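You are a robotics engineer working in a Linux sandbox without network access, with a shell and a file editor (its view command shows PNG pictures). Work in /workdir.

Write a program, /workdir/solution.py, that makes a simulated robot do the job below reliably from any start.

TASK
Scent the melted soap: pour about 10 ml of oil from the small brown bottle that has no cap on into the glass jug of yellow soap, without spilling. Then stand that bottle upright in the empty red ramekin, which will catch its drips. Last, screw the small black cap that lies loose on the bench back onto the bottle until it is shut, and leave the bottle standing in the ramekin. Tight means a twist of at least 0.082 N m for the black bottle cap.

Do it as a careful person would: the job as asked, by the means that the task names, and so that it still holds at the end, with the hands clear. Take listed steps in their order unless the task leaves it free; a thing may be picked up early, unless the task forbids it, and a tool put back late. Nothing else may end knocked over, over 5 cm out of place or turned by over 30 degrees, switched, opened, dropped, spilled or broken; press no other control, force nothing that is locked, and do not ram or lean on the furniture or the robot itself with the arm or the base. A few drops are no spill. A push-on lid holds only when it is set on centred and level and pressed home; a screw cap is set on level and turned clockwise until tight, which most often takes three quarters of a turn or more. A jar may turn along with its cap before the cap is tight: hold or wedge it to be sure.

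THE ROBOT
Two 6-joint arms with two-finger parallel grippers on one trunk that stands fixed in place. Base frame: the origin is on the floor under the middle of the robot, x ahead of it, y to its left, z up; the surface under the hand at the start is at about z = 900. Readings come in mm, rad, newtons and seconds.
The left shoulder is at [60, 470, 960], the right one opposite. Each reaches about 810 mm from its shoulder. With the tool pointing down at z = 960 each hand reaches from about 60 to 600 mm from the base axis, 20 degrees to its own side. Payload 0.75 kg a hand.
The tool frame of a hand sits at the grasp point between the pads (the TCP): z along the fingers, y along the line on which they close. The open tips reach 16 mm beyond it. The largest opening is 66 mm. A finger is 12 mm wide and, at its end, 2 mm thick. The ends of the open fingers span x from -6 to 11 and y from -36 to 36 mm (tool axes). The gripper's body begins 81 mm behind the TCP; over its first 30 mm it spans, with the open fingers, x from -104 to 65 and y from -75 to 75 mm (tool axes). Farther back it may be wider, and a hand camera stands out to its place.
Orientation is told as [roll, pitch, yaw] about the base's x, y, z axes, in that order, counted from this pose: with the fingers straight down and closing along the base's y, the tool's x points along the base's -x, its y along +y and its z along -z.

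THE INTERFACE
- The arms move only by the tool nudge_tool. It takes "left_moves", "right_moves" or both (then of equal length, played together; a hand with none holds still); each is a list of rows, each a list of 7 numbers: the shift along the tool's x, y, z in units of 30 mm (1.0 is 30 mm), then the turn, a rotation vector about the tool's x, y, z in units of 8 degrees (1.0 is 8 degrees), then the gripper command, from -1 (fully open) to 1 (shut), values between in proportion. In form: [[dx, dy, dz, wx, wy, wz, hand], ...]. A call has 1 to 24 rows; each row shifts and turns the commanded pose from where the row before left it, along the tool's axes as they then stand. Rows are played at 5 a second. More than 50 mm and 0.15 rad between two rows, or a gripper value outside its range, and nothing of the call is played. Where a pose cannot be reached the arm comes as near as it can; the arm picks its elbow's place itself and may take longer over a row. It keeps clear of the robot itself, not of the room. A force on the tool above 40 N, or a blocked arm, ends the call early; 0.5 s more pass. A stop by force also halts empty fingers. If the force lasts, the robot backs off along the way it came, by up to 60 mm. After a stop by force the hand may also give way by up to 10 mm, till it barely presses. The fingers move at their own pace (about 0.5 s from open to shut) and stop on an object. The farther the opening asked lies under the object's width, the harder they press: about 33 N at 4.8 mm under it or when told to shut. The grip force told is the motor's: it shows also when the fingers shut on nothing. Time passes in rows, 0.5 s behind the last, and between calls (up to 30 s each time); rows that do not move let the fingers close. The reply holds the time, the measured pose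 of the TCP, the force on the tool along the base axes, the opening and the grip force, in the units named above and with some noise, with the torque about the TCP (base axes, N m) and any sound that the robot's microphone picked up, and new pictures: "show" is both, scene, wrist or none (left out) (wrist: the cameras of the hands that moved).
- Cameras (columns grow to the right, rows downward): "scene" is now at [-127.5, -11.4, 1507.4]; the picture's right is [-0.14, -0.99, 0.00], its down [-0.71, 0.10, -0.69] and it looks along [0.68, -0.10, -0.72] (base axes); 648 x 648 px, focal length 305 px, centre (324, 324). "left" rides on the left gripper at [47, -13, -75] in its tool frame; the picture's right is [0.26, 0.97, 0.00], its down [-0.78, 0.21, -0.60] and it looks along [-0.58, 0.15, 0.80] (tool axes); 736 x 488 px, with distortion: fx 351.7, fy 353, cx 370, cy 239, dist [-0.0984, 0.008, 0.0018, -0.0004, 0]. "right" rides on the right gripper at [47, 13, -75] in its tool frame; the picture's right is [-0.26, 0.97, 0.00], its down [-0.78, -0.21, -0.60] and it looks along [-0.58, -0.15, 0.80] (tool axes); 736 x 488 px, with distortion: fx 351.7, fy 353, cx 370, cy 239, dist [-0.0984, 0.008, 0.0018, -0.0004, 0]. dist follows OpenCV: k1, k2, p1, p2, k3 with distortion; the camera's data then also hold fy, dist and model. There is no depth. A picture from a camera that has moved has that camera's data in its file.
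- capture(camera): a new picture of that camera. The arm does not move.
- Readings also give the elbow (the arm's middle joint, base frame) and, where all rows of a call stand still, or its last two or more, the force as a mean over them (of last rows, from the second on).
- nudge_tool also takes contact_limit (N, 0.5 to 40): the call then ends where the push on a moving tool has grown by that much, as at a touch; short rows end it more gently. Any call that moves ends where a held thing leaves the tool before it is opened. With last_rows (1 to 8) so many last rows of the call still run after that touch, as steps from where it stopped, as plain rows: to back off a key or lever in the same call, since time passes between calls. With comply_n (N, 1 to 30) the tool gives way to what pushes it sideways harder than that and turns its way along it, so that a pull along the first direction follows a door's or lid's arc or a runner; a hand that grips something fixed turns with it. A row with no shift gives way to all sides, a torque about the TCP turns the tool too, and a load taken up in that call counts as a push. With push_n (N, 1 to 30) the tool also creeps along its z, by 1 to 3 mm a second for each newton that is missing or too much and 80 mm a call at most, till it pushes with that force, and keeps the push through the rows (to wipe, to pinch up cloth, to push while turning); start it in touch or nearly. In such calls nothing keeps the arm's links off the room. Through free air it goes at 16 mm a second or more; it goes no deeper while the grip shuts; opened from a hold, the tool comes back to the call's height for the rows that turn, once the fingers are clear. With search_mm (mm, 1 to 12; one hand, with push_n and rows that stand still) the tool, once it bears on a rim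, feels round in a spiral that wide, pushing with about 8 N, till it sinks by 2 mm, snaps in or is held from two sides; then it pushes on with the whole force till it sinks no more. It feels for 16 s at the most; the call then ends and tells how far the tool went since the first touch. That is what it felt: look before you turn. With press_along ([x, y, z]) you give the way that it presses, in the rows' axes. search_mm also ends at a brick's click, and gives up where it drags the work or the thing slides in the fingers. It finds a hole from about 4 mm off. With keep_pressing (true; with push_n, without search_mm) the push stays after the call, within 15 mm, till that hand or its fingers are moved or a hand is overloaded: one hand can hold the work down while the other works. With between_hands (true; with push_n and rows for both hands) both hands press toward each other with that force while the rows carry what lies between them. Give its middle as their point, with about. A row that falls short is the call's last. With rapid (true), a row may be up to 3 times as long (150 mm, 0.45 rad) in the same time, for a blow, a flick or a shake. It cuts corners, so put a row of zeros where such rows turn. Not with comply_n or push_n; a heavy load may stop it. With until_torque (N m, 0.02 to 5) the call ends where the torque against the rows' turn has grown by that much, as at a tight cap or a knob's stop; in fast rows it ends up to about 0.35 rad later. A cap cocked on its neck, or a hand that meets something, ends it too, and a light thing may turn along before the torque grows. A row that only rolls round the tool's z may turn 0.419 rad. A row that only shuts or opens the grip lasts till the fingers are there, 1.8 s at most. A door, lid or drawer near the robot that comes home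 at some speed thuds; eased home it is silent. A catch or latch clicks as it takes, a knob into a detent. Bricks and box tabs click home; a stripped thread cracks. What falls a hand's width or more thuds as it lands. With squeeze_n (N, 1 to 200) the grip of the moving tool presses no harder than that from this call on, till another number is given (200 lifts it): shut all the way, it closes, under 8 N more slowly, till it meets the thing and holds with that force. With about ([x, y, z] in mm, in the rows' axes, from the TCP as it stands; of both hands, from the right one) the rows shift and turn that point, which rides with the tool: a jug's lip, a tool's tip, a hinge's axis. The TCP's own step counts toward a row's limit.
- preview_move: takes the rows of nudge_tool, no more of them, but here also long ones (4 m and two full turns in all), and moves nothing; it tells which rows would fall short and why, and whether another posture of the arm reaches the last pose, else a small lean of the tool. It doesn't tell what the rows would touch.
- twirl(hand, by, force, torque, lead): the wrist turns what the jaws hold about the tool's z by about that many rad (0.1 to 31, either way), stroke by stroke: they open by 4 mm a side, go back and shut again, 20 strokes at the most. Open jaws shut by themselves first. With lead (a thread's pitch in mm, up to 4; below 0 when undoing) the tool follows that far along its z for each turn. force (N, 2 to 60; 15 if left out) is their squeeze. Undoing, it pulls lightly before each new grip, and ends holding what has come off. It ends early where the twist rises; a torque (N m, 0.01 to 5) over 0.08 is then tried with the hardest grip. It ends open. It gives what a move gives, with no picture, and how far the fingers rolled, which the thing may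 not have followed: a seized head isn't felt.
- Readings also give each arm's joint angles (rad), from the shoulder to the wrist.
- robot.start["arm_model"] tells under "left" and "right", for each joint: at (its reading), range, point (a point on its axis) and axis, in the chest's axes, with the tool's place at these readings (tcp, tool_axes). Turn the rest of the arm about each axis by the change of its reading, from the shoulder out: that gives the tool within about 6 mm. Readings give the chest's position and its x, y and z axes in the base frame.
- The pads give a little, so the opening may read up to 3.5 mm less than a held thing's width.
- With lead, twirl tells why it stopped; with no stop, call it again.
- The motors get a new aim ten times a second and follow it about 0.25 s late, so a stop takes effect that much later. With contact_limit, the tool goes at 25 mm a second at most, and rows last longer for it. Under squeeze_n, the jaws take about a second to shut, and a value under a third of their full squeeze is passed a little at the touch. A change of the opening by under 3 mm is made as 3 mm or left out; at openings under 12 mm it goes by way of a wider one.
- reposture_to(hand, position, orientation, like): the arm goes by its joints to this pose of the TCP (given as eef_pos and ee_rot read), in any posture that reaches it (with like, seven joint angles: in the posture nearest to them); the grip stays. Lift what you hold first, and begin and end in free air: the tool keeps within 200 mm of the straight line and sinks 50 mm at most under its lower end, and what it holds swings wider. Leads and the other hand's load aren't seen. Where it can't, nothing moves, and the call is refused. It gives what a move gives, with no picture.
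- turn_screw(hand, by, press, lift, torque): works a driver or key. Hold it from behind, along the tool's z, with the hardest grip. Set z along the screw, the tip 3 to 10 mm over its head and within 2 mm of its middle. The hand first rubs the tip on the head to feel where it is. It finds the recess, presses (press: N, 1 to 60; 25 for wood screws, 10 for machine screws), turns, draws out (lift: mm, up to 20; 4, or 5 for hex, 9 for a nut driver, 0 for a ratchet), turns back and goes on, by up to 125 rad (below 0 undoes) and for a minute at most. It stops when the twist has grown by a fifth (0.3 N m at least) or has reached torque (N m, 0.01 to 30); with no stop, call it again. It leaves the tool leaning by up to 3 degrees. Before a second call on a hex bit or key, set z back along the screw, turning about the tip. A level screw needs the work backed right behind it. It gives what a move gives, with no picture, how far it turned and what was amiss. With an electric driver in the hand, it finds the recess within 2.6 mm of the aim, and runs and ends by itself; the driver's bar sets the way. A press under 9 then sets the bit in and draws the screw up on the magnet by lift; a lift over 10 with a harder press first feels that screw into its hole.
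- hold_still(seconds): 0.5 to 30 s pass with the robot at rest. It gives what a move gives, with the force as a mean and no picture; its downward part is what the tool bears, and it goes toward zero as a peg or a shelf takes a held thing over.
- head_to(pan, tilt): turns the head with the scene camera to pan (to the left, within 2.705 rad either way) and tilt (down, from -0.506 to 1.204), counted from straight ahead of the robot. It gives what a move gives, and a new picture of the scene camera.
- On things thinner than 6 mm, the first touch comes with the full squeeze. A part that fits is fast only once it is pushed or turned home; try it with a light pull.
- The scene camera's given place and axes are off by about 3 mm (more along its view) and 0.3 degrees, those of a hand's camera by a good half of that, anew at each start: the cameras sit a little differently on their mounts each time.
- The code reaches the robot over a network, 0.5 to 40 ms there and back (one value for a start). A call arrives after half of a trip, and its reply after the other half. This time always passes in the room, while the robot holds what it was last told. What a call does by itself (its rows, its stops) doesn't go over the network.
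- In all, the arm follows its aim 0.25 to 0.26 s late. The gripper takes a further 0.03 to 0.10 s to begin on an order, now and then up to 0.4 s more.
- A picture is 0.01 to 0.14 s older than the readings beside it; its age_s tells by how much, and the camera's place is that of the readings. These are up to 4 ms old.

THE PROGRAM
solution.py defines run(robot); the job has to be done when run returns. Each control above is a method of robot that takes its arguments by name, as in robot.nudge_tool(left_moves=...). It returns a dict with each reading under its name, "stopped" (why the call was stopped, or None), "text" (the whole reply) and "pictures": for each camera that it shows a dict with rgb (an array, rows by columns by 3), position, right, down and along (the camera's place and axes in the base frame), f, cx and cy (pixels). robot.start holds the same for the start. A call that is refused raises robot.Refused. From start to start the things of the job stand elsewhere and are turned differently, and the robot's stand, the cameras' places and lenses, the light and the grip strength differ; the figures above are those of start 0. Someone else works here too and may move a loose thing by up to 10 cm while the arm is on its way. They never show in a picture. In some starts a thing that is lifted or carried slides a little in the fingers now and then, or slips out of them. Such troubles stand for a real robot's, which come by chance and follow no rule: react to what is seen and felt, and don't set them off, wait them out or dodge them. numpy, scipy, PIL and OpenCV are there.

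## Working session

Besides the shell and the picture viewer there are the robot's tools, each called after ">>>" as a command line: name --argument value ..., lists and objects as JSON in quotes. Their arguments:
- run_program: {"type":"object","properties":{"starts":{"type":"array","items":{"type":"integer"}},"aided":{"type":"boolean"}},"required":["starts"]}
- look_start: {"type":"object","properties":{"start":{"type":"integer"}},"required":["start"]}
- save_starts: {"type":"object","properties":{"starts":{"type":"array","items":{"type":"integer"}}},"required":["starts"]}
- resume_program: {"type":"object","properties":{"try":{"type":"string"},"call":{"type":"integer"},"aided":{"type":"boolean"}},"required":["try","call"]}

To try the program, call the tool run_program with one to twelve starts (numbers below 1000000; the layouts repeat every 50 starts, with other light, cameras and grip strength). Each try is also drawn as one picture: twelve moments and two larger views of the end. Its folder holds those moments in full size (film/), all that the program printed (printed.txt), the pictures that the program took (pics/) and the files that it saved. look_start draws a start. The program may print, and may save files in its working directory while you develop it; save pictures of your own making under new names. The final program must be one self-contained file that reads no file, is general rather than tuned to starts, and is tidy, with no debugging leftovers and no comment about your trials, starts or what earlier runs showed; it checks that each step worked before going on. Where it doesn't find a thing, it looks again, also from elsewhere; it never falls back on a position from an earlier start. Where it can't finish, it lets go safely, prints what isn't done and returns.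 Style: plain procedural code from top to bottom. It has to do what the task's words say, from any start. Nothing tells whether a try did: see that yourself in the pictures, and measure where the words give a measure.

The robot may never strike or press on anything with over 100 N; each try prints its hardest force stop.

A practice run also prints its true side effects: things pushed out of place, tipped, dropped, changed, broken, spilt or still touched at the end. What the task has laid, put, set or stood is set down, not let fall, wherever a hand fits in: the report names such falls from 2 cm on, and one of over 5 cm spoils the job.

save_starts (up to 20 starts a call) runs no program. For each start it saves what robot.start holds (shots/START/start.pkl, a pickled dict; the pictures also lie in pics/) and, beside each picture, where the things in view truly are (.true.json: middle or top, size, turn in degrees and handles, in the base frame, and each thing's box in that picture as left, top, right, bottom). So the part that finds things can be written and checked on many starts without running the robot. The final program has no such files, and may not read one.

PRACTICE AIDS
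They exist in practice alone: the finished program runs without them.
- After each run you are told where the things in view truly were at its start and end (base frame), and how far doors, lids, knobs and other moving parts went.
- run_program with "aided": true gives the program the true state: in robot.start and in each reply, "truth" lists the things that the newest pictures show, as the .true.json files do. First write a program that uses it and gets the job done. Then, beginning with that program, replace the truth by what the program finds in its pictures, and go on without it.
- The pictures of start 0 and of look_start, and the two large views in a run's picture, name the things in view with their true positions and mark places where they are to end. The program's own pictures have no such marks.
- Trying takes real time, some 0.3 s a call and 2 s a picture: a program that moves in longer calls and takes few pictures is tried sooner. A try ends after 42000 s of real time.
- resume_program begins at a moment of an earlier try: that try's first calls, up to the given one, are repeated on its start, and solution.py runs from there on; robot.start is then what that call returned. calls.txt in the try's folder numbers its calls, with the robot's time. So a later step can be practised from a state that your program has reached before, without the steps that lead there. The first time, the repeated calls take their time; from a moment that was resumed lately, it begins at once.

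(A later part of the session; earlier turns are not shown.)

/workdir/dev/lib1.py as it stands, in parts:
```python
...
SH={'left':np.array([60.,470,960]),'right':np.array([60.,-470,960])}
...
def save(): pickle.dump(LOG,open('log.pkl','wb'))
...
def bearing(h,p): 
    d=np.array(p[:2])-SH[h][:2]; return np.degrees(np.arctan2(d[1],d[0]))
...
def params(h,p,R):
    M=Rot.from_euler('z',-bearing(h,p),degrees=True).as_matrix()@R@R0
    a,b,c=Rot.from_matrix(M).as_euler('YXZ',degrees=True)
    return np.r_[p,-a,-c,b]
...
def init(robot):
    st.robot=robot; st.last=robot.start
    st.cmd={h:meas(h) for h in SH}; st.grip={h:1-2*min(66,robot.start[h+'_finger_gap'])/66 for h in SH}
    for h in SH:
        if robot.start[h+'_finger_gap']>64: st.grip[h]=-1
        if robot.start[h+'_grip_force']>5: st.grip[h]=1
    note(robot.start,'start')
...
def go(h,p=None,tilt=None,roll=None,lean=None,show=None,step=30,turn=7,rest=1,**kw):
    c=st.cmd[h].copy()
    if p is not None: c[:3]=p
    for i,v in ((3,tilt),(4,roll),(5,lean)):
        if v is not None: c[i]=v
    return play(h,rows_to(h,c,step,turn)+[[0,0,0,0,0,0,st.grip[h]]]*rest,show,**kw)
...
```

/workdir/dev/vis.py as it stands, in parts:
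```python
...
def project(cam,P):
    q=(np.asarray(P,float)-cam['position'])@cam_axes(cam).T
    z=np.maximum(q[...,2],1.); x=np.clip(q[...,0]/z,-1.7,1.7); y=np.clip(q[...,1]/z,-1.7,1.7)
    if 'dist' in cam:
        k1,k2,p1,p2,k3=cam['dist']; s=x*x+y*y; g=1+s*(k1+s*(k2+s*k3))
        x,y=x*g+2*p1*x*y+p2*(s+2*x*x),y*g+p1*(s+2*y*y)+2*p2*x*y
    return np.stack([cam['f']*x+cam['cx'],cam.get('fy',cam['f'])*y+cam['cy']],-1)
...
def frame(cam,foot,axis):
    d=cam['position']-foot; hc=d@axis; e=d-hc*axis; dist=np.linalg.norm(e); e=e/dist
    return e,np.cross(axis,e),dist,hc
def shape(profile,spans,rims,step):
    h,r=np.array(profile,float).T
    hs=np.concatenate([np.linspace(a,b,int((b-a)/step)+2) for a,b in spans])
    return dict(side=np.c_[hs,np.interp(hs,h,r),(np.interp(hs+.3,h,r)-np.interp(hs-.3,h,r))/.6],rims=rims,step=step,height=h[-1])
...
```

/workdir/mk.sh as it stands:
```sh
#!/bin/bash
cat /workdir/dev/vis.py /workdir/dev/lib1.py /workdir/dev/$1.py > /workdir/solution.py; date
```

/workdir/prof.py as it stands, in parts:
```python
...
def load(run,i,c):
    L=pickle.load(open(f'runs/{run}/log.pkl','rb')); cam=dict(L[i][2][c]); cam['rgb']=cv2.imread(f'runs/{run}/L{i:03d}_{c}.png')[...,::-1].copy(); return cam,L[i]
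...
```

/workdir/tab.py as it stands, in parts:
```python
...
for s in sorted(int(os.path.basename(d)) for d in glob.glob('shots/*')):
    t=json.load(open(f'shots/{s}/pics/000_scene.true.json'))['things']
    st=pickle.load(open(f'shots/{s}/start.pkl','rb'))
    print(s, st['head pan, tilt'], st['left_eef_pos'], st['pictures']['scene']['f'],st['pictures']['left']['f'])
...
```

View /workdir/m.png

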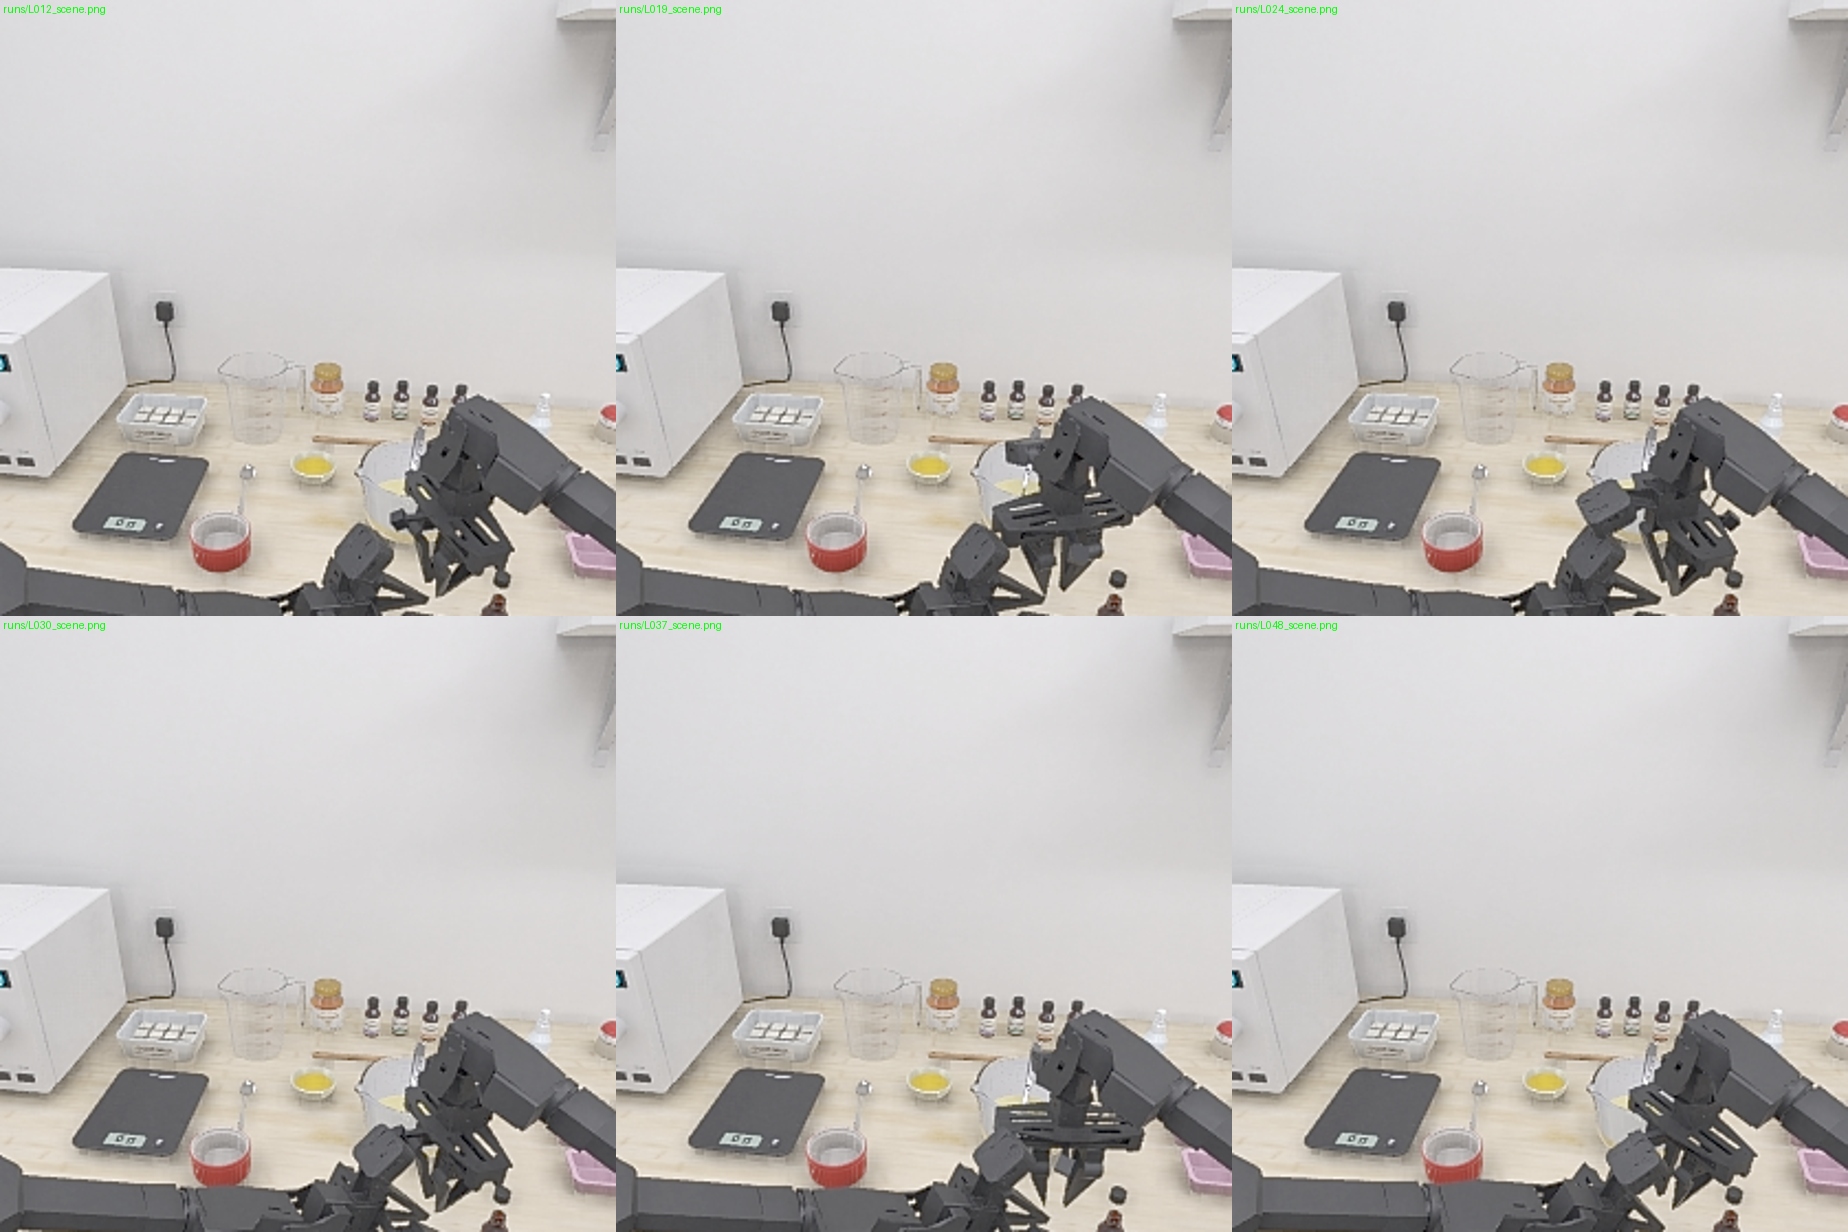

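```bash
cd /workdir && cat > dev/e10.py <<'EOF'
def run(robot):
    try: run1(robot)
    finally: save()
def rep(h): pass
def run1(robot):
    init(robot); rng=np.random.default_rng(int(robot.start['pictures']['scene']['f']*100))
    for h in SH:
        sg=1 if h=='right' else -1
        for k in range(12):
            while True:
                t=rng.choice([0,0,40,55,70]); r=rng.uniform(380,740); z=rng.uniform(1075,1110); a=np.radians(rng.uniform(25,55)*sg)
                if 300<np.hypot(r-200*np.sin(np.radians(t)),z-960+200*np.cos(np.radians(t)))<585: break
            p=np.r_[SH[h][:2]+r*np.array([np.cos(a),np.sin(a)]),z]
            go(h,p,t,0,0,step=35)
            for j in range(3):
                go(h,p+rng.uniform(-1,1,3)*[12,12,15],step=10)
        go(h,[300,-470*sg,1158],0)
EOF
./mk.sh e10
```

```text
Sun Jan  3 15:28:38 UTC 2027
```

>>> run_program --starts '[0,8,11,20]'

```text
start 0: the program ran to its end; ended at 154 s after 98 calls; force stops 0; side effects: none; picture: runs/016_start0/film.png
truly, at the start (base frame, mm): lemongrass oil bottle middle [419.0, -6.0, 939.0], turned 117.0 degrees; glass measuring jug middle [653.0, -74.0, 954.0], turned 109.0 degrees; ramekin middle [402.0, 101.0, 923.0], turned -22.0 degrees; microwave time dial middle [613.0, 615.0, 1046.0], turned to 0.0 degrees (shut 0.0, open 330.0); kitchen scale tare button middle [538.0, 320.0, 919.0], slid to -0.0 (shut 0.0, open 2.0); soap mould middle [605.0, -458.0, 914.0], turned -87.0 degrees; microwave start button middle [623.0, 594.0, 946.0], slid to -0.0 (shut 0.0, open 2.0); soap mould middle [599.0, -333.0, 914.0], turned -87.0 degrees; kitchen scale middle [621.0, 379.0, 909.0], turned -87.0 degrees; microwave stop button middle [621.0, 638.0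, 946.0], slid to -0.0 (shut 0.0, open 2.0); black bottle cap middle [537.0, -190.0, 908.0], turned -87.0 degrees
truly, at the end (base frame, mm): lemongrass oil bottle middle [419.0, -6.0, 939.0], turned 117.0 degrees; glass measuring jug middle [653.0, -74.0, 954.0], turned 109.0 degrees; ramekin middle [402.0, 101.0, 923.0], turned -22.0 degrees; microwave time dial middle [613.0, 615.0, 1046.0], turned to 0.0 degrees (shut 0.0, open 330.0); kitchen scale tare button middle [538.0, 320.0, 919.0], slid to -0.0 (shut 0.0, open 2.0); soap mould middle [605.0, -458.0, 914.0], turned -87.0 degrees; microwave start button middle [623.0, 594.0, 946.0], slid to -0.0 (shut 0.0, open 2.0); soap mould middle [599.0, -333.0, 914.0], turned -87.0 degrees; kitchen scale middle [621.0, 379.0, 909.0], turned -87.0 degrees; microwave stop button middle [621.0, 638.0, 946.0], slid to -0.0 (shut 0.0, open 2.0); black bottle cap middle [537.0, -190.0, 908.0], turned -87.0 degrees
truly, parts that move: microwave time dial turns from 0 (shut) to 330 (open) degrees: 0 at the start, 0 to 0 on the way, 0 at the end; kitchen scale tare button slides from 0 (shut) to 2 (open) mm: -0 at the start, -0 to -0 on the way, -0 at the end; microwave start button slides from 0 (shut) to 2 (open) mm: -0 at the start, -0 to -0 on the way, -0 at the end; microwave stop button slides from 0 (shut) to 2 (open) mm: -0 at the start, -0 to -0 on the way, -0 at the end

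start 8: the program ran to its end; ended at 144 s after 98 calls; force stops 0; side effects: none; picture: runs/016_start8/film.png
truly, at the start (base frame, mm): lemongrass oil bottle middle [419.0, -154.0, 939.0], turned -14.0 degrees; glass measuring jug middle [645.0, -72.0, 954.0], turned 107.0 degrees; ramekin middle [525.0, 222.0, 923.0], turned -57.0 degrees; black bottle cap middle [525.0, -184.0, 908.0], turned -90.0 degrees; microwave time dial middle [634.0, 618.0, 1046.0], turned to 0.0 degrees (shut 0.0, open 330.0); microwave start button middle [643.0, 596.0, 946.0], slid to -0.0 (shut 0.0, open 2.0); kitchen scale middle [632.0, 381.0, 909.0], turned -90.0 degrees; soap mould middle [580.0, -329.0, 914.0], turned -90.0 degrees; microwave stop button middle [643.0, 640.0, 946.0], slid to -0.0 (shut 0.0, open 2.0)
truly, at the end (base frame, mm): lemongrass oil bottle middle [419.0, -154.0, 939.0], turned -14.0 degrees; glass measuring jug middle [645.0, -72.0, 954.0], turned 107.0 degrees; ramekin middle [525.0, 222.0, 923.0], turned -57.0 degrees; soap mould middle [581.0, -454.0, 914.0], turned -90.0 degrees; microwave time dial middle [634.0, 618.0, 1046.0], turned to 0.0 degrees (shut 0.0, open 330.0); soap mould middle [580.0, -329.0, 914.0], turned -90.0 degrees; microwave start button middle [643.0, 596.0, 946.0], slid to -0.0 (shut 0.0, open 2.0); kitchen scale middle [632.0, 381.0, 909.0], turned -90.0 degrees; microwave stop button middle [643.0, 640.0, 946.0], slid to -0.0 (shut 0.0, open 2.0); black bottle cap middle [525.0, -184.0, 908.0], turned -90.0 degrees; soap mould middle [681.0, -454.0, 914.0], turned -90.0 degrees
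truly, parts that move: microwave time dial turns from 0 (shut) to 330 (open) degrees: 0 at the start, 0 to 0 on the way, 0 at the end; microwave start button slides from 0 (shut) to 2 (open) mm: -0 at the start, -0 to -0 on the way, -0 at the end; microwave stop button slides from 0 (shut) to 2 (open) mm: -0 at the start, -0 to -0 on the way, -0 at the end; spray button slides from 0 (shut) to 6 (open) mm: -0 at the start, -0 to -0 on the way, -0 at the end

start 11: the program ran to its end; ended at 138 s after 98 calls; force stops 0; side effects: none; picture: runs/016_start11/film.png
truly, at the start (base frame, mm): lemongrass oil bottle middle [477.0, -271.0, 939.0], turned -158.0 degrees; glass measuring jug middle [730.0, -302.0, 954.0], turned 112.0 degrees; ramekin middle [431.0, -142.0, 923.0], turned 162.0 degrees; microwave time dial middle [656.0, 384.0, 1046.0], turned to 0.0 degrees (shut 0.0, open 330.0); microwave door middle [659.0, 615.0, 1041.0], turned to 0.0 degrees (shut 0.0, open 100.0); microwave stop button middle [663.0, 407.0, 946.0], slid to -0.0 (shut 0.0, open 2.0); microwave start button middle [667.0, 363.0, 946.0], slid to -0.0 (shut 0.0, open 2.0)
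truly, at the end (base frame, mm): lemongrass oil bottle middle [477.0, -271.0, 939.0], turned -158.0 degrees; glass measuring jug middle [730.0, -302.0, 954.0], turned 112.0 degrees; ramekin middle [431.0, -142.0, 923.0], turned 162.0 degrees; microwave time dial middle [656.0, 384.0, 1046.0], turned to 0.0 degrees (shut 0.0, open 330.0); microwave door middle [659.0, 615.0, 1041.0], turned to 0.0 degrees (shut 0.0, open 100.0); black bottle cap middle [620.0, -425.0, 908.0], turned -85.0 degrees; microwave stop button middle [663.0, 407.0, 946.0], slid to -0.0 (shut 0.0, open 2.0); microwave start button middle [667.0, 363.0, 946.0], slid to -0.0 (shut 0.0, open 2.0)
truly, parts that move: microwave time dial turns from 0 (shut) to 330 (open) degrees: 0 at the start, 0 to 0 on the way, 0 at the end; microwave door turns from 0 (shut) to 100 (open) degrees: 0 at the start, 0 to 0 on the way, 0 at the end; microwave stop button slides from 0 (shut) to 2 (open) mm: -0 at the start, -0 to -0 on the way, -0 at the end; microwave start button slides from 0 (shut) to 2 (open) mm: -0 at the start, -0 to -0 on the way, -0 at the end

start 20: the program ran to its end; ended at 140 s after 98 calls; force stops 0; side effects: none; picture: runs/016_start20/film.png
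truly, at the start (base frame, mm): lemongrass oil bottle middle [344.0, -92.0, 939.0], turned -106.0 degrees; glass measuring jug middle [642.0, -72.0, 954.0], turned 105.0 degrees; ramekin middle [392.0, 130.0, 923.0], turned 97.0 degrees; kitchen scale tare button middle [554.0, 329.0, 919.0], slid to -0.0 (shut 0.0, open 2.0); black bottle cap middle [519.0, -180.0, 908.0], turned -91.0 degrees; microwave time dial middle [649.0, 619.0, 1046.0], turned to 0.0 degrees (shut 0.0, open 330.0); kitchen scale middle [641.0, 382.0, 909.0], turned -91.0 degrees; soap mould middle [570.0, -326.0, 914.0], turned -91.0 degrees; microwave start button middle [658.0, 596.0, 946.0], slid to -0.0 (shut 0.0, open 2.0); microwave stop button middle [659.0, 640.0, 946.0], slid to -0.0 (shut 0.0, open 2.0)
truly, at the end (base frame, mm): lemongrass oil bottle middle [344.0, -92.0, 939.0], turned -106.0 degrees; glass measuring jug middle [642.0, -72.0, 954.0], turned 105.0 degrees; ramekin middle [392.0, 130.0, 923.0], turned 97.0 degrees; soap mould middle [568.0, -451.0, 914.0], turned -91.0 degrees; kitchen scale tare button middle [554.0, 329.0, 919.0], slid to -0.0 (shut 0.0, open 2.0); microwave time dial middle [649.0, 619.0, 1046.0], turned to 0.0 degrees (shut 0.0, open 330.0); soap mould middle [570.0, -326.0, 914.0], turned -91.0 degrees; kitchen scale middle [641.0, 382.0, 909.0], turned -91.0 degrees; microwave start button middle [658.0, 596.0, 946.0], slid to -0.0 (shut 0.0, open 2.0); black bottle cap middle [519.0, -180.0, 908.0], turned -91.0 degrees; soap mould middle [668.0, -454.0, 914.0], turned -91.0 degrees; microwave stop button middle [659.0, 640.0, 946.0], slid to -0.0 (shut 0.0, open 2.0)
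truly, parts that move: kitchen scale tare button slides from 0 (shut) to 2 (open) mm: -0 at the start, -0 to -0 on the way, -0 at the end; microwave time dial turns from 0 (shut) to 330 (open) degrees: 0 at the start, 0 to 0 on the way, 0 at the end; microwave start button slides from 0 (shut) to 2 (open) mm: -0 at the start, -0 to -0 on the way, -0 at the end; microwave stop button slides from 0 (shut) to 2 (open) mm: -0 at the start, -0 to -0 on the way, -0 at the end; spray button slides from 0 (shut) to 6 (open) mm: -0 at the start, -0 to -0 on the way, -0 at the end
```

```bash
cd /workdir && cat > jf2.py <<'EOF'
import pickle,numpy as np,sys
exec(open('dev/lib1.py').read().split('def init')[0])
np.set_printoptions(suppress=True,linewidth=200,precision=1)
def joints(h,c):
    t=np.radians(c[3]); o=np.linalg.norm(c[:2]-SH[h][:2])-200*np.sin(t); u=c[2]-960+200*np.cos(t); D=min(np.hypot(o,u),605); l=np.arctan2(o,u)
    a=l-np.arccos((306**2+D*D-300**2)/(2*306*D)); b=l+np.arccos((300**2+D*D-306**2)/(2*300*D))
    return np.array([np.radians(bearing(h,c)),a,b-a,np.pi-t-b])
for run in sys.argv[1:]:
  L=pickle.load(open(f'runs/{run}/log.pkl','rb'))
  for h in SH:
    X=[];q0=None
    for l in L:
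        m=params(h,*l[4][h]); q=joints(h,m); lag=joints(h,l[3][h])-q
        t=np.radians(m[3]); r=np.linalg.norm(m[:2]-SH[h][:2])
        if q0 is not None and np.abs(q-q0).max()>.004 : X.append(np.r_[(q-q0)*1000,lag*1000,r-150*np.sin(t),r-150*np.sin(t)-306*np.sin(q[1]),t])
        q0=q
    X=np.array(X); s=f'{run} {h[0]} '
    for j in range(4):
        g=[X[:,8]*0,(X[:,8]-500)/100,(X[:,9]-320)/100,X[:,10]][j]
        s+=f'| j{j} '
        for sg in (1,-1):
            k=(X[:,j]*sg>6)&(np.abs(X[:,j])<150); A=np.c_[np.ones(k.sum()),g[k]]
            c=np.linalg.lstsq(A,X[k,4+j],rcond=None)[0]; s+=f'{c[0]:5.1f}{c[1]:+5.1f}g±{(X[k,4+j]-A@c).std():3.1f} '
    print(s)
EOF
python jf2.py 016_start0 016_start8 016_start11 016_start20
```

```text
016_start0 l | j0   2.4 +0.0g±1.5  -2.4 +0.0g±1.0 | j1  -1.8 -3.0g±3.1 -44.6-10.7g±3.4 | j2  11.8 +4.3g±4.7  -3.6 -4.5g±6.5 | j3  -1.1 -3.1g±4.8  -8.9 -2.6g±3.7 
016_start0 r | j0   2.6 +0.0g±0.5  -2.7 +0.0g±1.0 | j1  -1.3 -4.3g±4.4 -37.2-10.4g±11.0 | j2   5.8 +0.9g±3.4  -4.6 +4.2g±8.6 | j3   0.0 -6.5g±5.7  -7.4 -0.1g±5.3 
016_start8 l | j0   1.9 +0.0g±2.0  -1.9 +0.0g±1.7 | j1  -0.3 -3.9g±3.1 -40.5 -8.9g±3.2 | j2   9.3 +1.4g±3.4  -8.3+18.1g±5.0 | j3   3.3 -4.9g±3.4  -4.7 -7.4g±4.8 
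016_start8 r | j0   1.5 +0.0g±2.3  -1.9 +0.0g±1.9 | j1   4.8 -2.6g±7.8 -35.9-12.1g±3.6 | j2   5.8-14.5g±4.9  -7.1 -1.6g±16.5 | j3  -0.7 -0.5g±10.2  -7.4 +2.3g±5.4 
016_start11 l | j0   2.2 +0.0g±1.1  -2.7 +0.0g±1.0 | j1  -2.0 -4.0g±2.7 -37.2 -6.7g±3.4 | j2   6.8-16.0g±4.1  -5.2-36.8g±3.8 | j3  -4.8 +5.2g±3.2 -10.5 +3.2g±4.2 
016_start11 r | j0   2.1 +0.0g±1.1  -2.9 +0.0g±1.1 | j1   1.9 -3.4g±4.3 -39.5-16.6g±14.0 | j2   5.8 -1.0g±4.5  -2.6 -8.2g±5.1 | j3  -7.7 +2.5g±3.7  -8.6 -2.7g±4.5 
016_start20 l | j0   4.1 +0.0g±2.0  -2.7 +0.0g±2.5 | j1   2.0 +1.1g±3.4 -37.5 -9.2g±1.6 | j2   5.5 -3.1g±4.5 -16.4 +6.2g±5.2 | j3  13.0-11.4g±4.9  -5.0 -1.5g±4.0 
016_start20 r | j0   3.4 +0.0g±3.4  -2.4 +0.0g±1.6 | j1   6.1 -2.3g±3.4 -32.5-12.0g±6.2 | j2   5.6-13.0g±5.1 -11.5 -3.6g±6.5 | j3   4.1 -3.0g±6.1  -4.9 -2.9g±5.2 
```

```bash
cd /workdir && cat > crops.py <<'EOF'
import sys,pickle,json; sys.path.insert(0,'dev')
from vis import *
ims=[]
for s in sys.argv[1:]:
    cam=pickle.load(open(f'shots/{s}/start.pkl','rb'))['pictures']['scene']
    T={t['name']:t for t in json.load(open(f'shots/{s}/pics/000_scene.true.json'))['things']}
    u,v=project(cam,np.array(T['glass measuring jug']['centre'])-[90,-20,20]).astype(int)
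    im=cv2.resize(cam['rgb'][v-70:v+70,u-90:u+90,::-1],None,fx=2.6,fy=2.6,interpolation=cv2.INTER_CUBIC); cv2.putText(im,s,(3,14),0,.5,(0,200,0)); ims.append(im)
cv2.imwrite('m.png',np.vstack([np.hstack(ims[i:i+4]) for i in range(0,len(ims),4)]))
EOF
python crops.py 1 2 5 9 12 14 27 32 33 38 43 47
```

```text
(no output)
```

View /workdir/m.png

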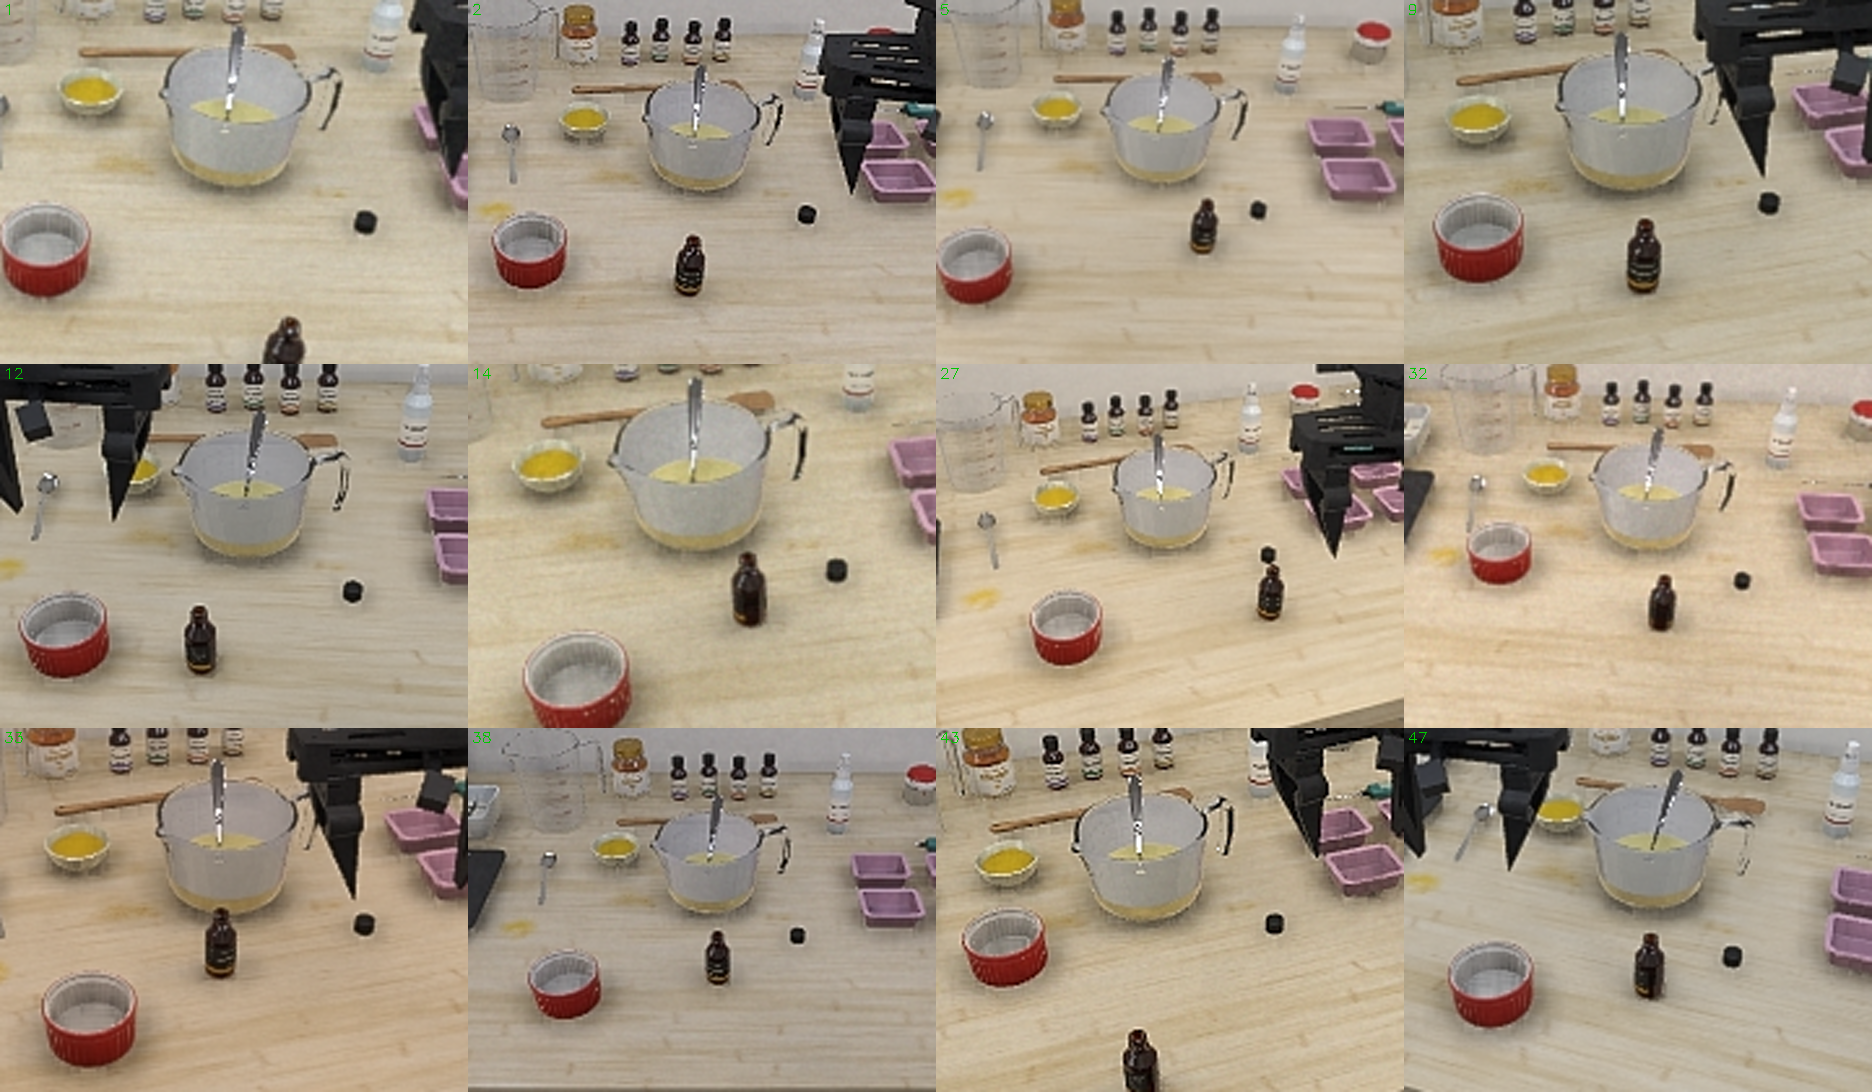

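```bash
mkdir -p /workdir/src && cd /workdir && cat > src/a_see.py <<'EOF'
"""Pour oil into the soap, stand the bottle in the ramekin and screw its cap on.

Lengths are in mm and angles in degrees unless they are joint angles (rad).
"""
import cv2
import numpy as np
from scipy.spatial.transform import Rotation

UP = np.array([0.0, 0.0, 1.0])
BENCH = 900.0


class GiveUp(Exception):
    """The job cannot be carried on; the text says why."""


def unit(v):
    return v / np.linalg.norm(v, axis=-1, keepdims=True)


def apart(a, b):
    """Distance in the plane of the bench."""
    return float(np.hypot(a[0] - b[0], a[1] - b[1]))


def flat(v):
    return np.array([v[0], v[1], 0.0])


# ---------------------------------------------------------------- seeing
# Every thing of the job is round. It is found by laying its outline on the picture.

def round_thing(profile, spans, rims, step, colour, contrast):
    """profile: (height, radius); spans: heights whose sides show well;
    rims: (height, radius, 1 top or -1 bottom, 1 outer arc or -1 the arc across an opening);
    colour: weights of red, green and blue that make the thing stand out by about contrast."""
    heights, radii = np.array(profile, float).T
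    h = np.concatenate([np.linspace(a, b, int((b - a) / step) + 2) for a, b in spans])
    slope = (np.interp(h + 0.3, heights, radii) - np.interp(h - 0.3, heights, radii)) / 0.6
    return dict(side=np.c_[h, np.interp(h, heights, radii), slope], rims=rims, step=step,
                profile=profile, middle=(h.min() + h.max()) / 2,
                colour=np.array(colour, np.float32), contrast=contrast)


DARK = (-1 / 3, -1 / 3, -1 / 3)
BOTTLE_PROFILE = [(0, 14.5), (2, 16.3), (49, 16.3), (52.3, 15.4), (62.5, 7.8), (78.6, 7.65)]
NECK_SPANS = [(54, 60.5), (66.5, 68.5), (76.5, 77.3)]
MOUTH = (78.5, 7.3, 1, 1)
BOTTLE = round_thing(BOTTLE_PROFILE, [(4, 48)] + NECK_SPANS, [(1, 15, -1, 1), MOUTH], 1.5, DARK, 0.3)
BOTTLE_TOP = round_thing(BOTTLE_PROFILE, [(38, 48)] + NECK_SPANS, [MOUTH], 0.8, DARK, 0.3)
CAP = round_thing([(0, 11), (16, 11)], [(1.5, 14)], [(0, 11, -1, 1), (15.8, 10.6, 1, 1)], 1.0, DARK, 0.4)
RAMEKIN = round_thing([(0, 39), (36, 43), (37, 44.6), (46, 44.6)], [(4, 34), (38, 43)],
                      [(1, 39, -1, 1), (46, 42.5, 1, -1)], 2.5, (1, -1, 0), 0.15)
JUG = round_thing([(0, 58), (109, 75)], [(30, 104)], [(26, 62, -1, 1), (107, 75, 1, 1)], 4.0,
                  (-0.42, -0.42, 1.08), 0.08)


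def project(camera, points):
    """Pixels of points given in the base frame."""
    axes = np.array([camera["right"], camera["down"], camera["along"]], float)
    q = (np.asarray(points, float) - camera["position"]) @ axes.T
    depth = np.maximum(q[..., 2], 1.0)
    x, y = np.clip(q[..., 0] / depth, -1.7, 1.7), np.clip(q[..., 1] / depth, -1.7, 1.7)
    if "dist" in camera:
        k1, k2, p1, p2, k3 = camera["dist"]
        s = x * x + y * y
        gain = 1 + s * (k1 + s * (k2 + s * k3))
        x, y = (x * gain + 2 * p1 * x * y + p2 * (s + 2 * x * x),
                y * gain + 2 * p2 * x * y + p1 * (s + 2 * y * y))
    return np.stack([camera["f"] * x + camera["cx"], camera.get("fy", camera["f"]) * y + camera["cy"]], -1)


def sample(camera, image, points):
    """Values of a one-channel image where the points show; NaN outside it."""
    pixels = project(camera, points).astype(np.float32)
    row = pixels.reshape(-1, 2)
    grid = np.r_[row, np.zeros((-len(row) % 512, 2), np.float32)].reshape(-1, 512, 2)
    values = cv2.remap(image, grid, None, cv2.INTER_LINEAR, borderValue=np.nan)
    return values.ravel()[:len(row)].reshape(pixels.shape[:-1])


def tint(camera, colour):
    """How much of a colour each pixel has, whatever the light; NaN where the view is blocked."""
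    rgb = cv2.GaussianBlur(camera["rgb"].astype(np.float32), (0, 0), 0.7)
    image = rgb @ np.asarray(colour, np.float32) / np.float32(np.percentile(rgb[::4, ::4].mean(-1), 80))
    if "blocked" in camera:
        image[camera["blocked"] > 0] = np.nan
    return image


def block(camera, points):
    """Marks the part of the picture that the hull of these points covers as not to be used."""
    mask = camera.setdefault("blocked", np.zeros(camera["rgb"].shape[:2], np.uint8))
    hull = cv2.convexHull(project(camera, points).astype(np.int32))
    cv2.fillConvexPoly(mask, hull, 1)
    cv2.polylines(mask, [hull], True, 1, 5)


def outline(camera, thing, foot, axis):
    """Points of the thing's outline as this camera sees it, with their outward normals."""
    offset = camera["position"] - foot
    eye = offset @ axis
    distance = np.linalg.norm(offset - eye * axis)
    near = (offset - eye * axis) / distance
    across = np.cross(axis, near)
    h, r, slope = thing["side"].T
    cos = (r - slope * (h - eye)) / distance
    h, r, slope, cos = (v[np.abs(cos) < 0.8, None] for v in (h, r, slope, cos))
    points, normals = [], []
    for sign in (-1, 1):
        out = cos * near + sign * np.sqrt(1 - cos * cos) * across
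        points.append(foot + h * axis + r * out)
        normals.append(unit(out - slope * axis))
    for h, r, end, arc in thing["rims"]:
        angle = np.arange(0, 2 * np.pi, thing["step"] / r)[:, None]
        way = arc if (h - eye) * end < 0 else -1
        shows = (r / distance - np.cos(angle[:, 0])) * way * (end if way == arc and end < 0 else 1) > 0.25
        if end < 0:
            shows = (np.cos(angle[:, 0]) - r / distance) * np.sign(eye - h) > 0.25
        out = (np.cos(angle) * near + np.sin(angle) * across)[shows]
        rim = foot + h * axis + r * out
        normal = unit(np.cross(np.cross(axis, out), rim - camera["position"]))
        points.append(rim)
        normals.append(normal * np.sign(np.sum(normal * (arc * out + end * axis), 1))[:, None])
    return np.concatenate(points), np.concatenate(normals)


def best_shift(camera, image, thing, foot, axis, shifts, gap):
    """The shifted place at which the outline parts the thing's colour from the rest best."""
    points, normals = outline(camera, thing, foot, axis)
    every = max(1, len(points) // 70)
    points, normals = points[::every] + shifts[:, None], gap * normals[::every]
    step = sample(camera, image, points - normals) - sample(camera, image, points + normals)
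    seen = np.maximum(np.isfinite(step).sum(1), 0.6 * len(normals))
    score = np.nansum(np.clip(step / thing["contrast"], -1, 1), 1) / seen
    return foot + shifts[score.argmax()], float(score.max())


def fit_edges(camera, image, thing, foot, axis, free_tilt, free_height=30.0):
    """Draws the outline onto the nearest edges. Gives foot, axis and the share of it that fits."""
    middle = foot + axis * thing["middle"]
    middle0, axis0 = middle, axis
    prior = 1 / np.array([30, 30, free_height] + [np.radians(free_tilt)] * 3)
    pixel = np.linalg.norm(middle - camera["position"]) / camera["f"]
    for reach in (3, 2, 1.5, 1, 1):
        points, normals = outline(camera, thing, middle - axis * thing["middle"], axis)
        reach = max(reach * thing["step"] ** 0.5, 2.5 * pixel)
        t = np.arange(-reach - 2 * pixel, reach + 2 * pixel, pixel / 2)
        values = sample(camera, image, points[:, None] + t[:, None] * normals[:, None])
        drop, t = values[:, :-6] - values[:, 6:], t[3:-3]
        seen = np.isfinite(drop).all(1)
        drop = np.nan_to_num(drop)
        at, row = np.clip(drop.argmax(1), 1, len(t) - 2), np.arange(len(points))
        before, peak, after = drop[row, at - 1], drop[row, at], drop[row, at + 1]
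        edge = t[at] + pixel / 4 * np.clip((before - after) / np.minimum(before - 2 * peak + after, -1e-6), -2, 2)
        found = seen & (peak > thing["contrast"] / 3)
        design = np.c_[normals, np.cross(points - middle, normals)]
        pull = np.r_[middle0 - middle, np.cross(axis, axis0)]
        change = np.zeros(6)
        for scale in (reach / 2, reach / 4, pixel):
            weight = found / (1 + ((edge - design @ change) / max(scale, pixel)) ** 2) / (3 * pixel)
            change = np.linalg.lstsq(np.r_[design * weight[:, None], np.diag(prior)],
                                     np.r_[edge * weight, pull * prior], rcond=None)[0]
        middle, axis = middle + change[:3], unit(axis + np.cross(change[3:], axis))
    fits = found & (np.abs(edge - design @ change) < max(0.4 * thing["step"], 0.5, 1.2 * pixel))
    return middle - axis * thing["middle"], axis, fits.sum() / max(seen.sum(), 0.5 * len(points))


def find_near(camera, thing, foot, axis=UP, side=10.0, depth=10.0, free_tilt=4.0):
    """The thing within side of the line of sight to where it is expected, and depth along it."""
    image = tint(camera, thing["colour"])
    sight = unit(foot + axis * thing["middle"] - camera["position"])
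    right = unit(np.cross(sight, camera["down"]))
    step = max(2.0, thing["step"])
    sideways = np.linspace(-side, side, 2 * int(side / step) + 1)
    grid = np.meshgrid(sideways, sideways, np.linspace(-depth, depth, 2 * int(depth / 8) + 1))
    shifts = np.stack(grid, -1).reshape(-1, 3) @ np.array([right, np.cross(sight, right), sight])
    foot, score = best_shift(camera, image, thing, foot, axis, shifts, 0.75 * step)
    foot, axis, share = fit_edges(camera, image, thing, foot, axis, free_tilt)
    return dict(foot=foot, axis=axis, score=score, share=share)


def find_on_bench(camera, thing):
    """Places on the front of the bench that look like the thing, as (score, foot), best first."""
    image = tint(camera, thing["colour"])
    tile = np.arange(-28.0, 29.0, 4.0)
    shifts = np.stack(np.meshgrid(tile, tile, [0.0]), -1).reshape(-1, 3)
    gap = 1.2 * (np.linalg.norm(camera["position"] - [500, 0, BENCH]) / camera["f"])
    found = [best_shift(camera, image, thing, np.array([x, y, BENCH]), UP, shifts, gap)
             for x in np.arange(280.0, 830.0, 60.0) for y in np.arange(-540.0, 480.0, 60.0)]
    places = []
    for foot, score in sorted(found, key=lambda place: -place[1])[:8]:
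        if all(apart(foot, other) > 30 for _, other in places):
            places.append((score, fit_edges(camera, image, thing, foot, UP, 0.01, 0.01)[0]))
    return places
EOF
python - <<'EOF'
import re
s=open('/workdir/src/a_see.py').read()
a=s.index('        way = arc if'); b=s.index('        out = (np.cos(angle) * near')
s=s[:a]+"        shows = (np.cos(angle[:, 0]) - r / distance) * np.sign((h - eye) * end) * arc > 0.25\n"+s[b:]
open('/workdir/src/a_see.py','w').write(s)
EOF
cat > tscene.py <<'EOF'
import sys,pickle,json,time; sys.path.insert(0,'src')
from a_see import *
np.set_printoptions(suppress=True,linewidth=200,precision=1)
E={}
for s in range(50):
    cam=pickle.load(open(f'shots/{s}/start.pkl','rb'))['pictures']['scene']
    T={t['name']:t for c in ('left','right','scene') for t in json.load(open(f'shots/{s}/pics/000_{c}.true.json'))['things']}
    o=f'{s:2d}'; t0=time.time()
    for n,th in (('lemongrass oil bottle',BOTTLE),('black bottle cap',CAP),('ramekin',RAMEKIN),('glass measuring jug',JUG)):
        P=find_on_bench(cam,th); d=np.array([np.nan]*2)
        if n in T:
            c=np.array(T[n]['centre'][:2])
            if th is JUG: a=np.radians(T[n]['yaw']); c=c+19*np.array([np.cos(a),np.sin(a)])
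            d=P[0][1][:2]-c
        E.setdefault(n,[]).append(np.r_[d,P[0][0],P[1][0] if len(P)>1 else 0])
        o+=f' | {P[0][0]:.2f} {P[1][0] if len(P)>1 else 0:.2f} {d[0]:4.0f}{d[1]:4.0f}'
    print(o)
for n,e in E.items(): e=np.array(e); print(n,np.nanmedian(e[:,:2],0),np.nanstd(e[:,:2],0),e[:,2].min().round(2),e[:,3].max().round(2))
print(time.time()-t0)
EOF
python tscene.py
```

```text
 0 | 0.99 0.41    4  -1 | 1.00 0.65    6  -2 | 0.91 0.33    3  -0 | 0.89 0.42    5   0
 1 | 1.00 0.51    1   2 | 1.00 0.65    3   1 | 0.90 0.28    3   1 | 0.86 0.45    3   1
 2 | 1.00 0.59   -2   2 | 1.00 0.65   -2   2 | 0.89 0.34   -1   3 | 0.83 0.50   -1   1
 3 | 1.00 0.43   -0  -3 | 1.00 0.69    1  -4 | 0.93 0.30   -0  -1 | 0.84 0.42    1  -2
 4 | 1.00 0.59    3   2 | 1.00 0.75    6   2 | 0.90 0.20    5   2 | 0.87 0.45    7   4
 5 | 1.00 0.45    5   9 | 1.00 0.67    8   9 | 0.86 0.31    5  10 | 0.89 0.48    7  11
 6 | 1.00 0.68    2   1 | 1.00 0.72    2   0 | 0.88 0.38    5   0 | 0.93 0.50    3  -0
 7 | 0.99 0.57   -2   5 | 1.00 0.60   -0   5 | 0.91 0.20    0   3 | 0.88 0.45   -0   6
 8 | 0.99 0.59   -3   4 | 1.00 0.70   -1   4 | 0.90 0.38   -3   6 | 0.90 0.47   -2   6
 9 | 1.00 0.52    1   1 | 1.00 0.68    4  -0 | 0.90 0.34    2   2 | 0.82 0.44    4   2
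10 | 1.00 0.44   11   1 | 1.00 0.67   14  -1 | 0.88 0.30   11  -0 | 0.84 0.47   16   1
11 | 1.00 0.52    6  -1 | 1.00 0.74  nan nan | 0.88 0.37    7  -3 | 0.84 0.50   11  -3
12 | 0.99 0.58   -6  -1 | 1.00 0.72  nan nan | 0.92 0.36   -4  -2 | 0.81 0.38  -10   0
13 | 1.00 0.42   10  -2 | 1.00 0.67   14  -4 | 0.89 0.40    8  -2 | 0.86 0.48   16  -1
14 | 1.00 0.42    2   1 | 1.00 0.62  nan nan | 0.86 0.30   -0  -0 | 0.87 0.43    3   3
15 | 1.00 0.64   -3   2 | 1.00 0.70   -1   1 | 0.89 0.35   -2   4 | 0.88 0.41    0   3
16 | 1.00 0.68   -4   1 | 1.00 0.72   -3   1 | 0.90 0.23   -2   3 | 0.90 0.43   -4   1
17 | 1.00 0.46    3   2 | 1.00 0.73    4   2 | 0.88 0.35    1   5 | 0.92 0.46    5   4
18 | 1.00 0.56   -2   5 | 1.00 0.69   -0   4 | 0.93 0.25   -2   4 | 0.85 0.42   -1   5
19 | 1.00 0.43    2   2 | 1.00 0.71    2   3 | 0.87 0.34    3   1 | 0.90 0.48    0   4
20 | 1.00 0.55    4   2 | 1.00 0.66    6   3 | 0.89 0.27    4   3 | 0.87 0.40    5   5
21 | 1.00 0.67    1  -2 | 1.00 0.69    2  -3 | 0.90 0.35    1  -2 | 0.86 0.41    1  -0
22 | 1.00 0.47    4  -6 | 1.00 0.73    5  -7 | 0.88 0.33    3  -5 | 0.87 0.49    6  -6
23 | 0.99 0.46    2  -0 | 1.00 0.67    3   0 | 0.89 0.35    4  -0 | 0.83 0.44    4   1
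24 | 0.99 0.48    2   1 | 1.00 0.66    3   3 | 0.94 0.26    2   1 | 0.84 0.42    1   2
25 | 1.00 0.59    9  -1 | 1.00 0.72   14  -4 | 0.90 0.37    7   4 | 0.88 0.45   16   0
26 | 1.00 0.64   -2  -3 | 1.00 0.70   -1  -4 | 0.90 0.29    1  -3 | 0.91 0.48    0  -4
27 | 0.99 0.65    8  -1 | 0.99 0.72  nan nan | 0.86 0.38    8   1 | 0.90 0.52   14   0
28 | 1.00 0.43    6   1 | 1.00 0.72    8  -1 | 0.91 0.35    7   1 | 0.88 0.40   11   1
29 | 1.00 0.51    0   1 | 1.00 0.71    2   1 | 0.95 0.33   -2   4 | 0.86 0.41    2   2
30 | 1.00 0.42    2   9 | 1.00 0.67    4   9 | 0.91 0.32    4   7 | 0.87 0.42    5  10
31 | 1.00 0.62    3  -4 | 1.00 0.71    5  -5 | 0.90 0.31    3  -1 | 0.89 0.46    7  -2
32 | 1.00 0.43    5   1 | 1.00 0.72  nan nan | 0.88 0.34    5   1 | 0.88 0.36    5   3
33 | 0.97 0.54    8  -1 | 1.00 0.65  nan nan | 0.91 0.34    7   1 | 0.84 0.45   11  -0
34 | 1.00 0.46   -0  -1 | 1.00 0.71  nan nan | 0.90 0.32    0  -2 | 0.89 0.49    1  -1
35 | 0.99 0.41   -4   1 | 1.00 0.67   -1   1 | 0.89 0.30   -5   1 | 0.83 0.44   -4   3
36 | 1.00 0.45    1  -3 | 1.00 0.71    4  -5 | 0.88 0.33    1  -3 | 0.90 0.49    4  -2
37 | 0.98 0.42    1   1 | 1.00 0.65    2   0 | 0.88 0.31    1   2 | 0.86 0.42    1   3
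38 | 1.00 0.49    5   5 | 1.00 0.76  nan nan | 0.91 0.38    5   8 | 0.88 0.41   10   8
39 | 1.00 0.62    7   3 | 0.71 0.66  nan nan | 0.90 0.41    6   4 | 0.88 0.49    8   3
40 | 0.99 0.44    2   5 | 1.00 0.71    3   5 | 0.88 0.33    4   6 | 0.91 0.48    4   7
41 | 0.99 0.42    6  -3 | 1.00 0.68   10  -7 | 0.94 0.33    7   0 | 0.86 0.42   13  -4
42 | 0.98 0.45    4   4 | 1.00 0.60    7   3 | 0.93 0.32    5   6 | 0.84 0.41    7   6
43 | 1.00 0.52   -0   4 | 1.00 0.68    2   3 | 0.93 0.26    2   4 | 0.89 0.43    3   4
44 | 1.00 0.58   -2   2 | 1.00 0.68    0   2 | 0.91 0.35   -0   3 | 0.89 0.48    1   3
45 | 0.95 0.43    7  -3 | 1.00 0.68   11  -6 | 0.93 0.29    7  -4 | 0.85 0.44   11  -2
46 | 0.98 0.44    2  -3 | 1.00 0.64    5  -3 | 0.90 0.32    0  -4 | 0.87 0.42    3   0
47 | 1.00 0.62   11   8 | 1.00 0.74   14   7 | 0.90 0.33   10  11 | 0.86 0.44   16  10
48 | 1.00 0.60    0  -1 | 1.00 0.72    0  -0 | 0.91 0.38    1  -2 | 0.92 0.49   -3   0
49 | 1.00 0.48    4   4 | 1.00 0.67    8   3 | 0.88 0.39    4   5 | 0.88 0.51    8   6
lemongrass oil bottle [2.1 1.1] [3.9 3.2] 0.95 0.68
black bottle cap [3.3 0.8] [4.5 3.9] 0.71 0.76
ramekin [3.  0.9] [3.6 3.5] 0.86 0.41
glass measuring jug [4.1 1.7] [5.7 3.6] 0.81 0.52
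1.3265321254730225
```

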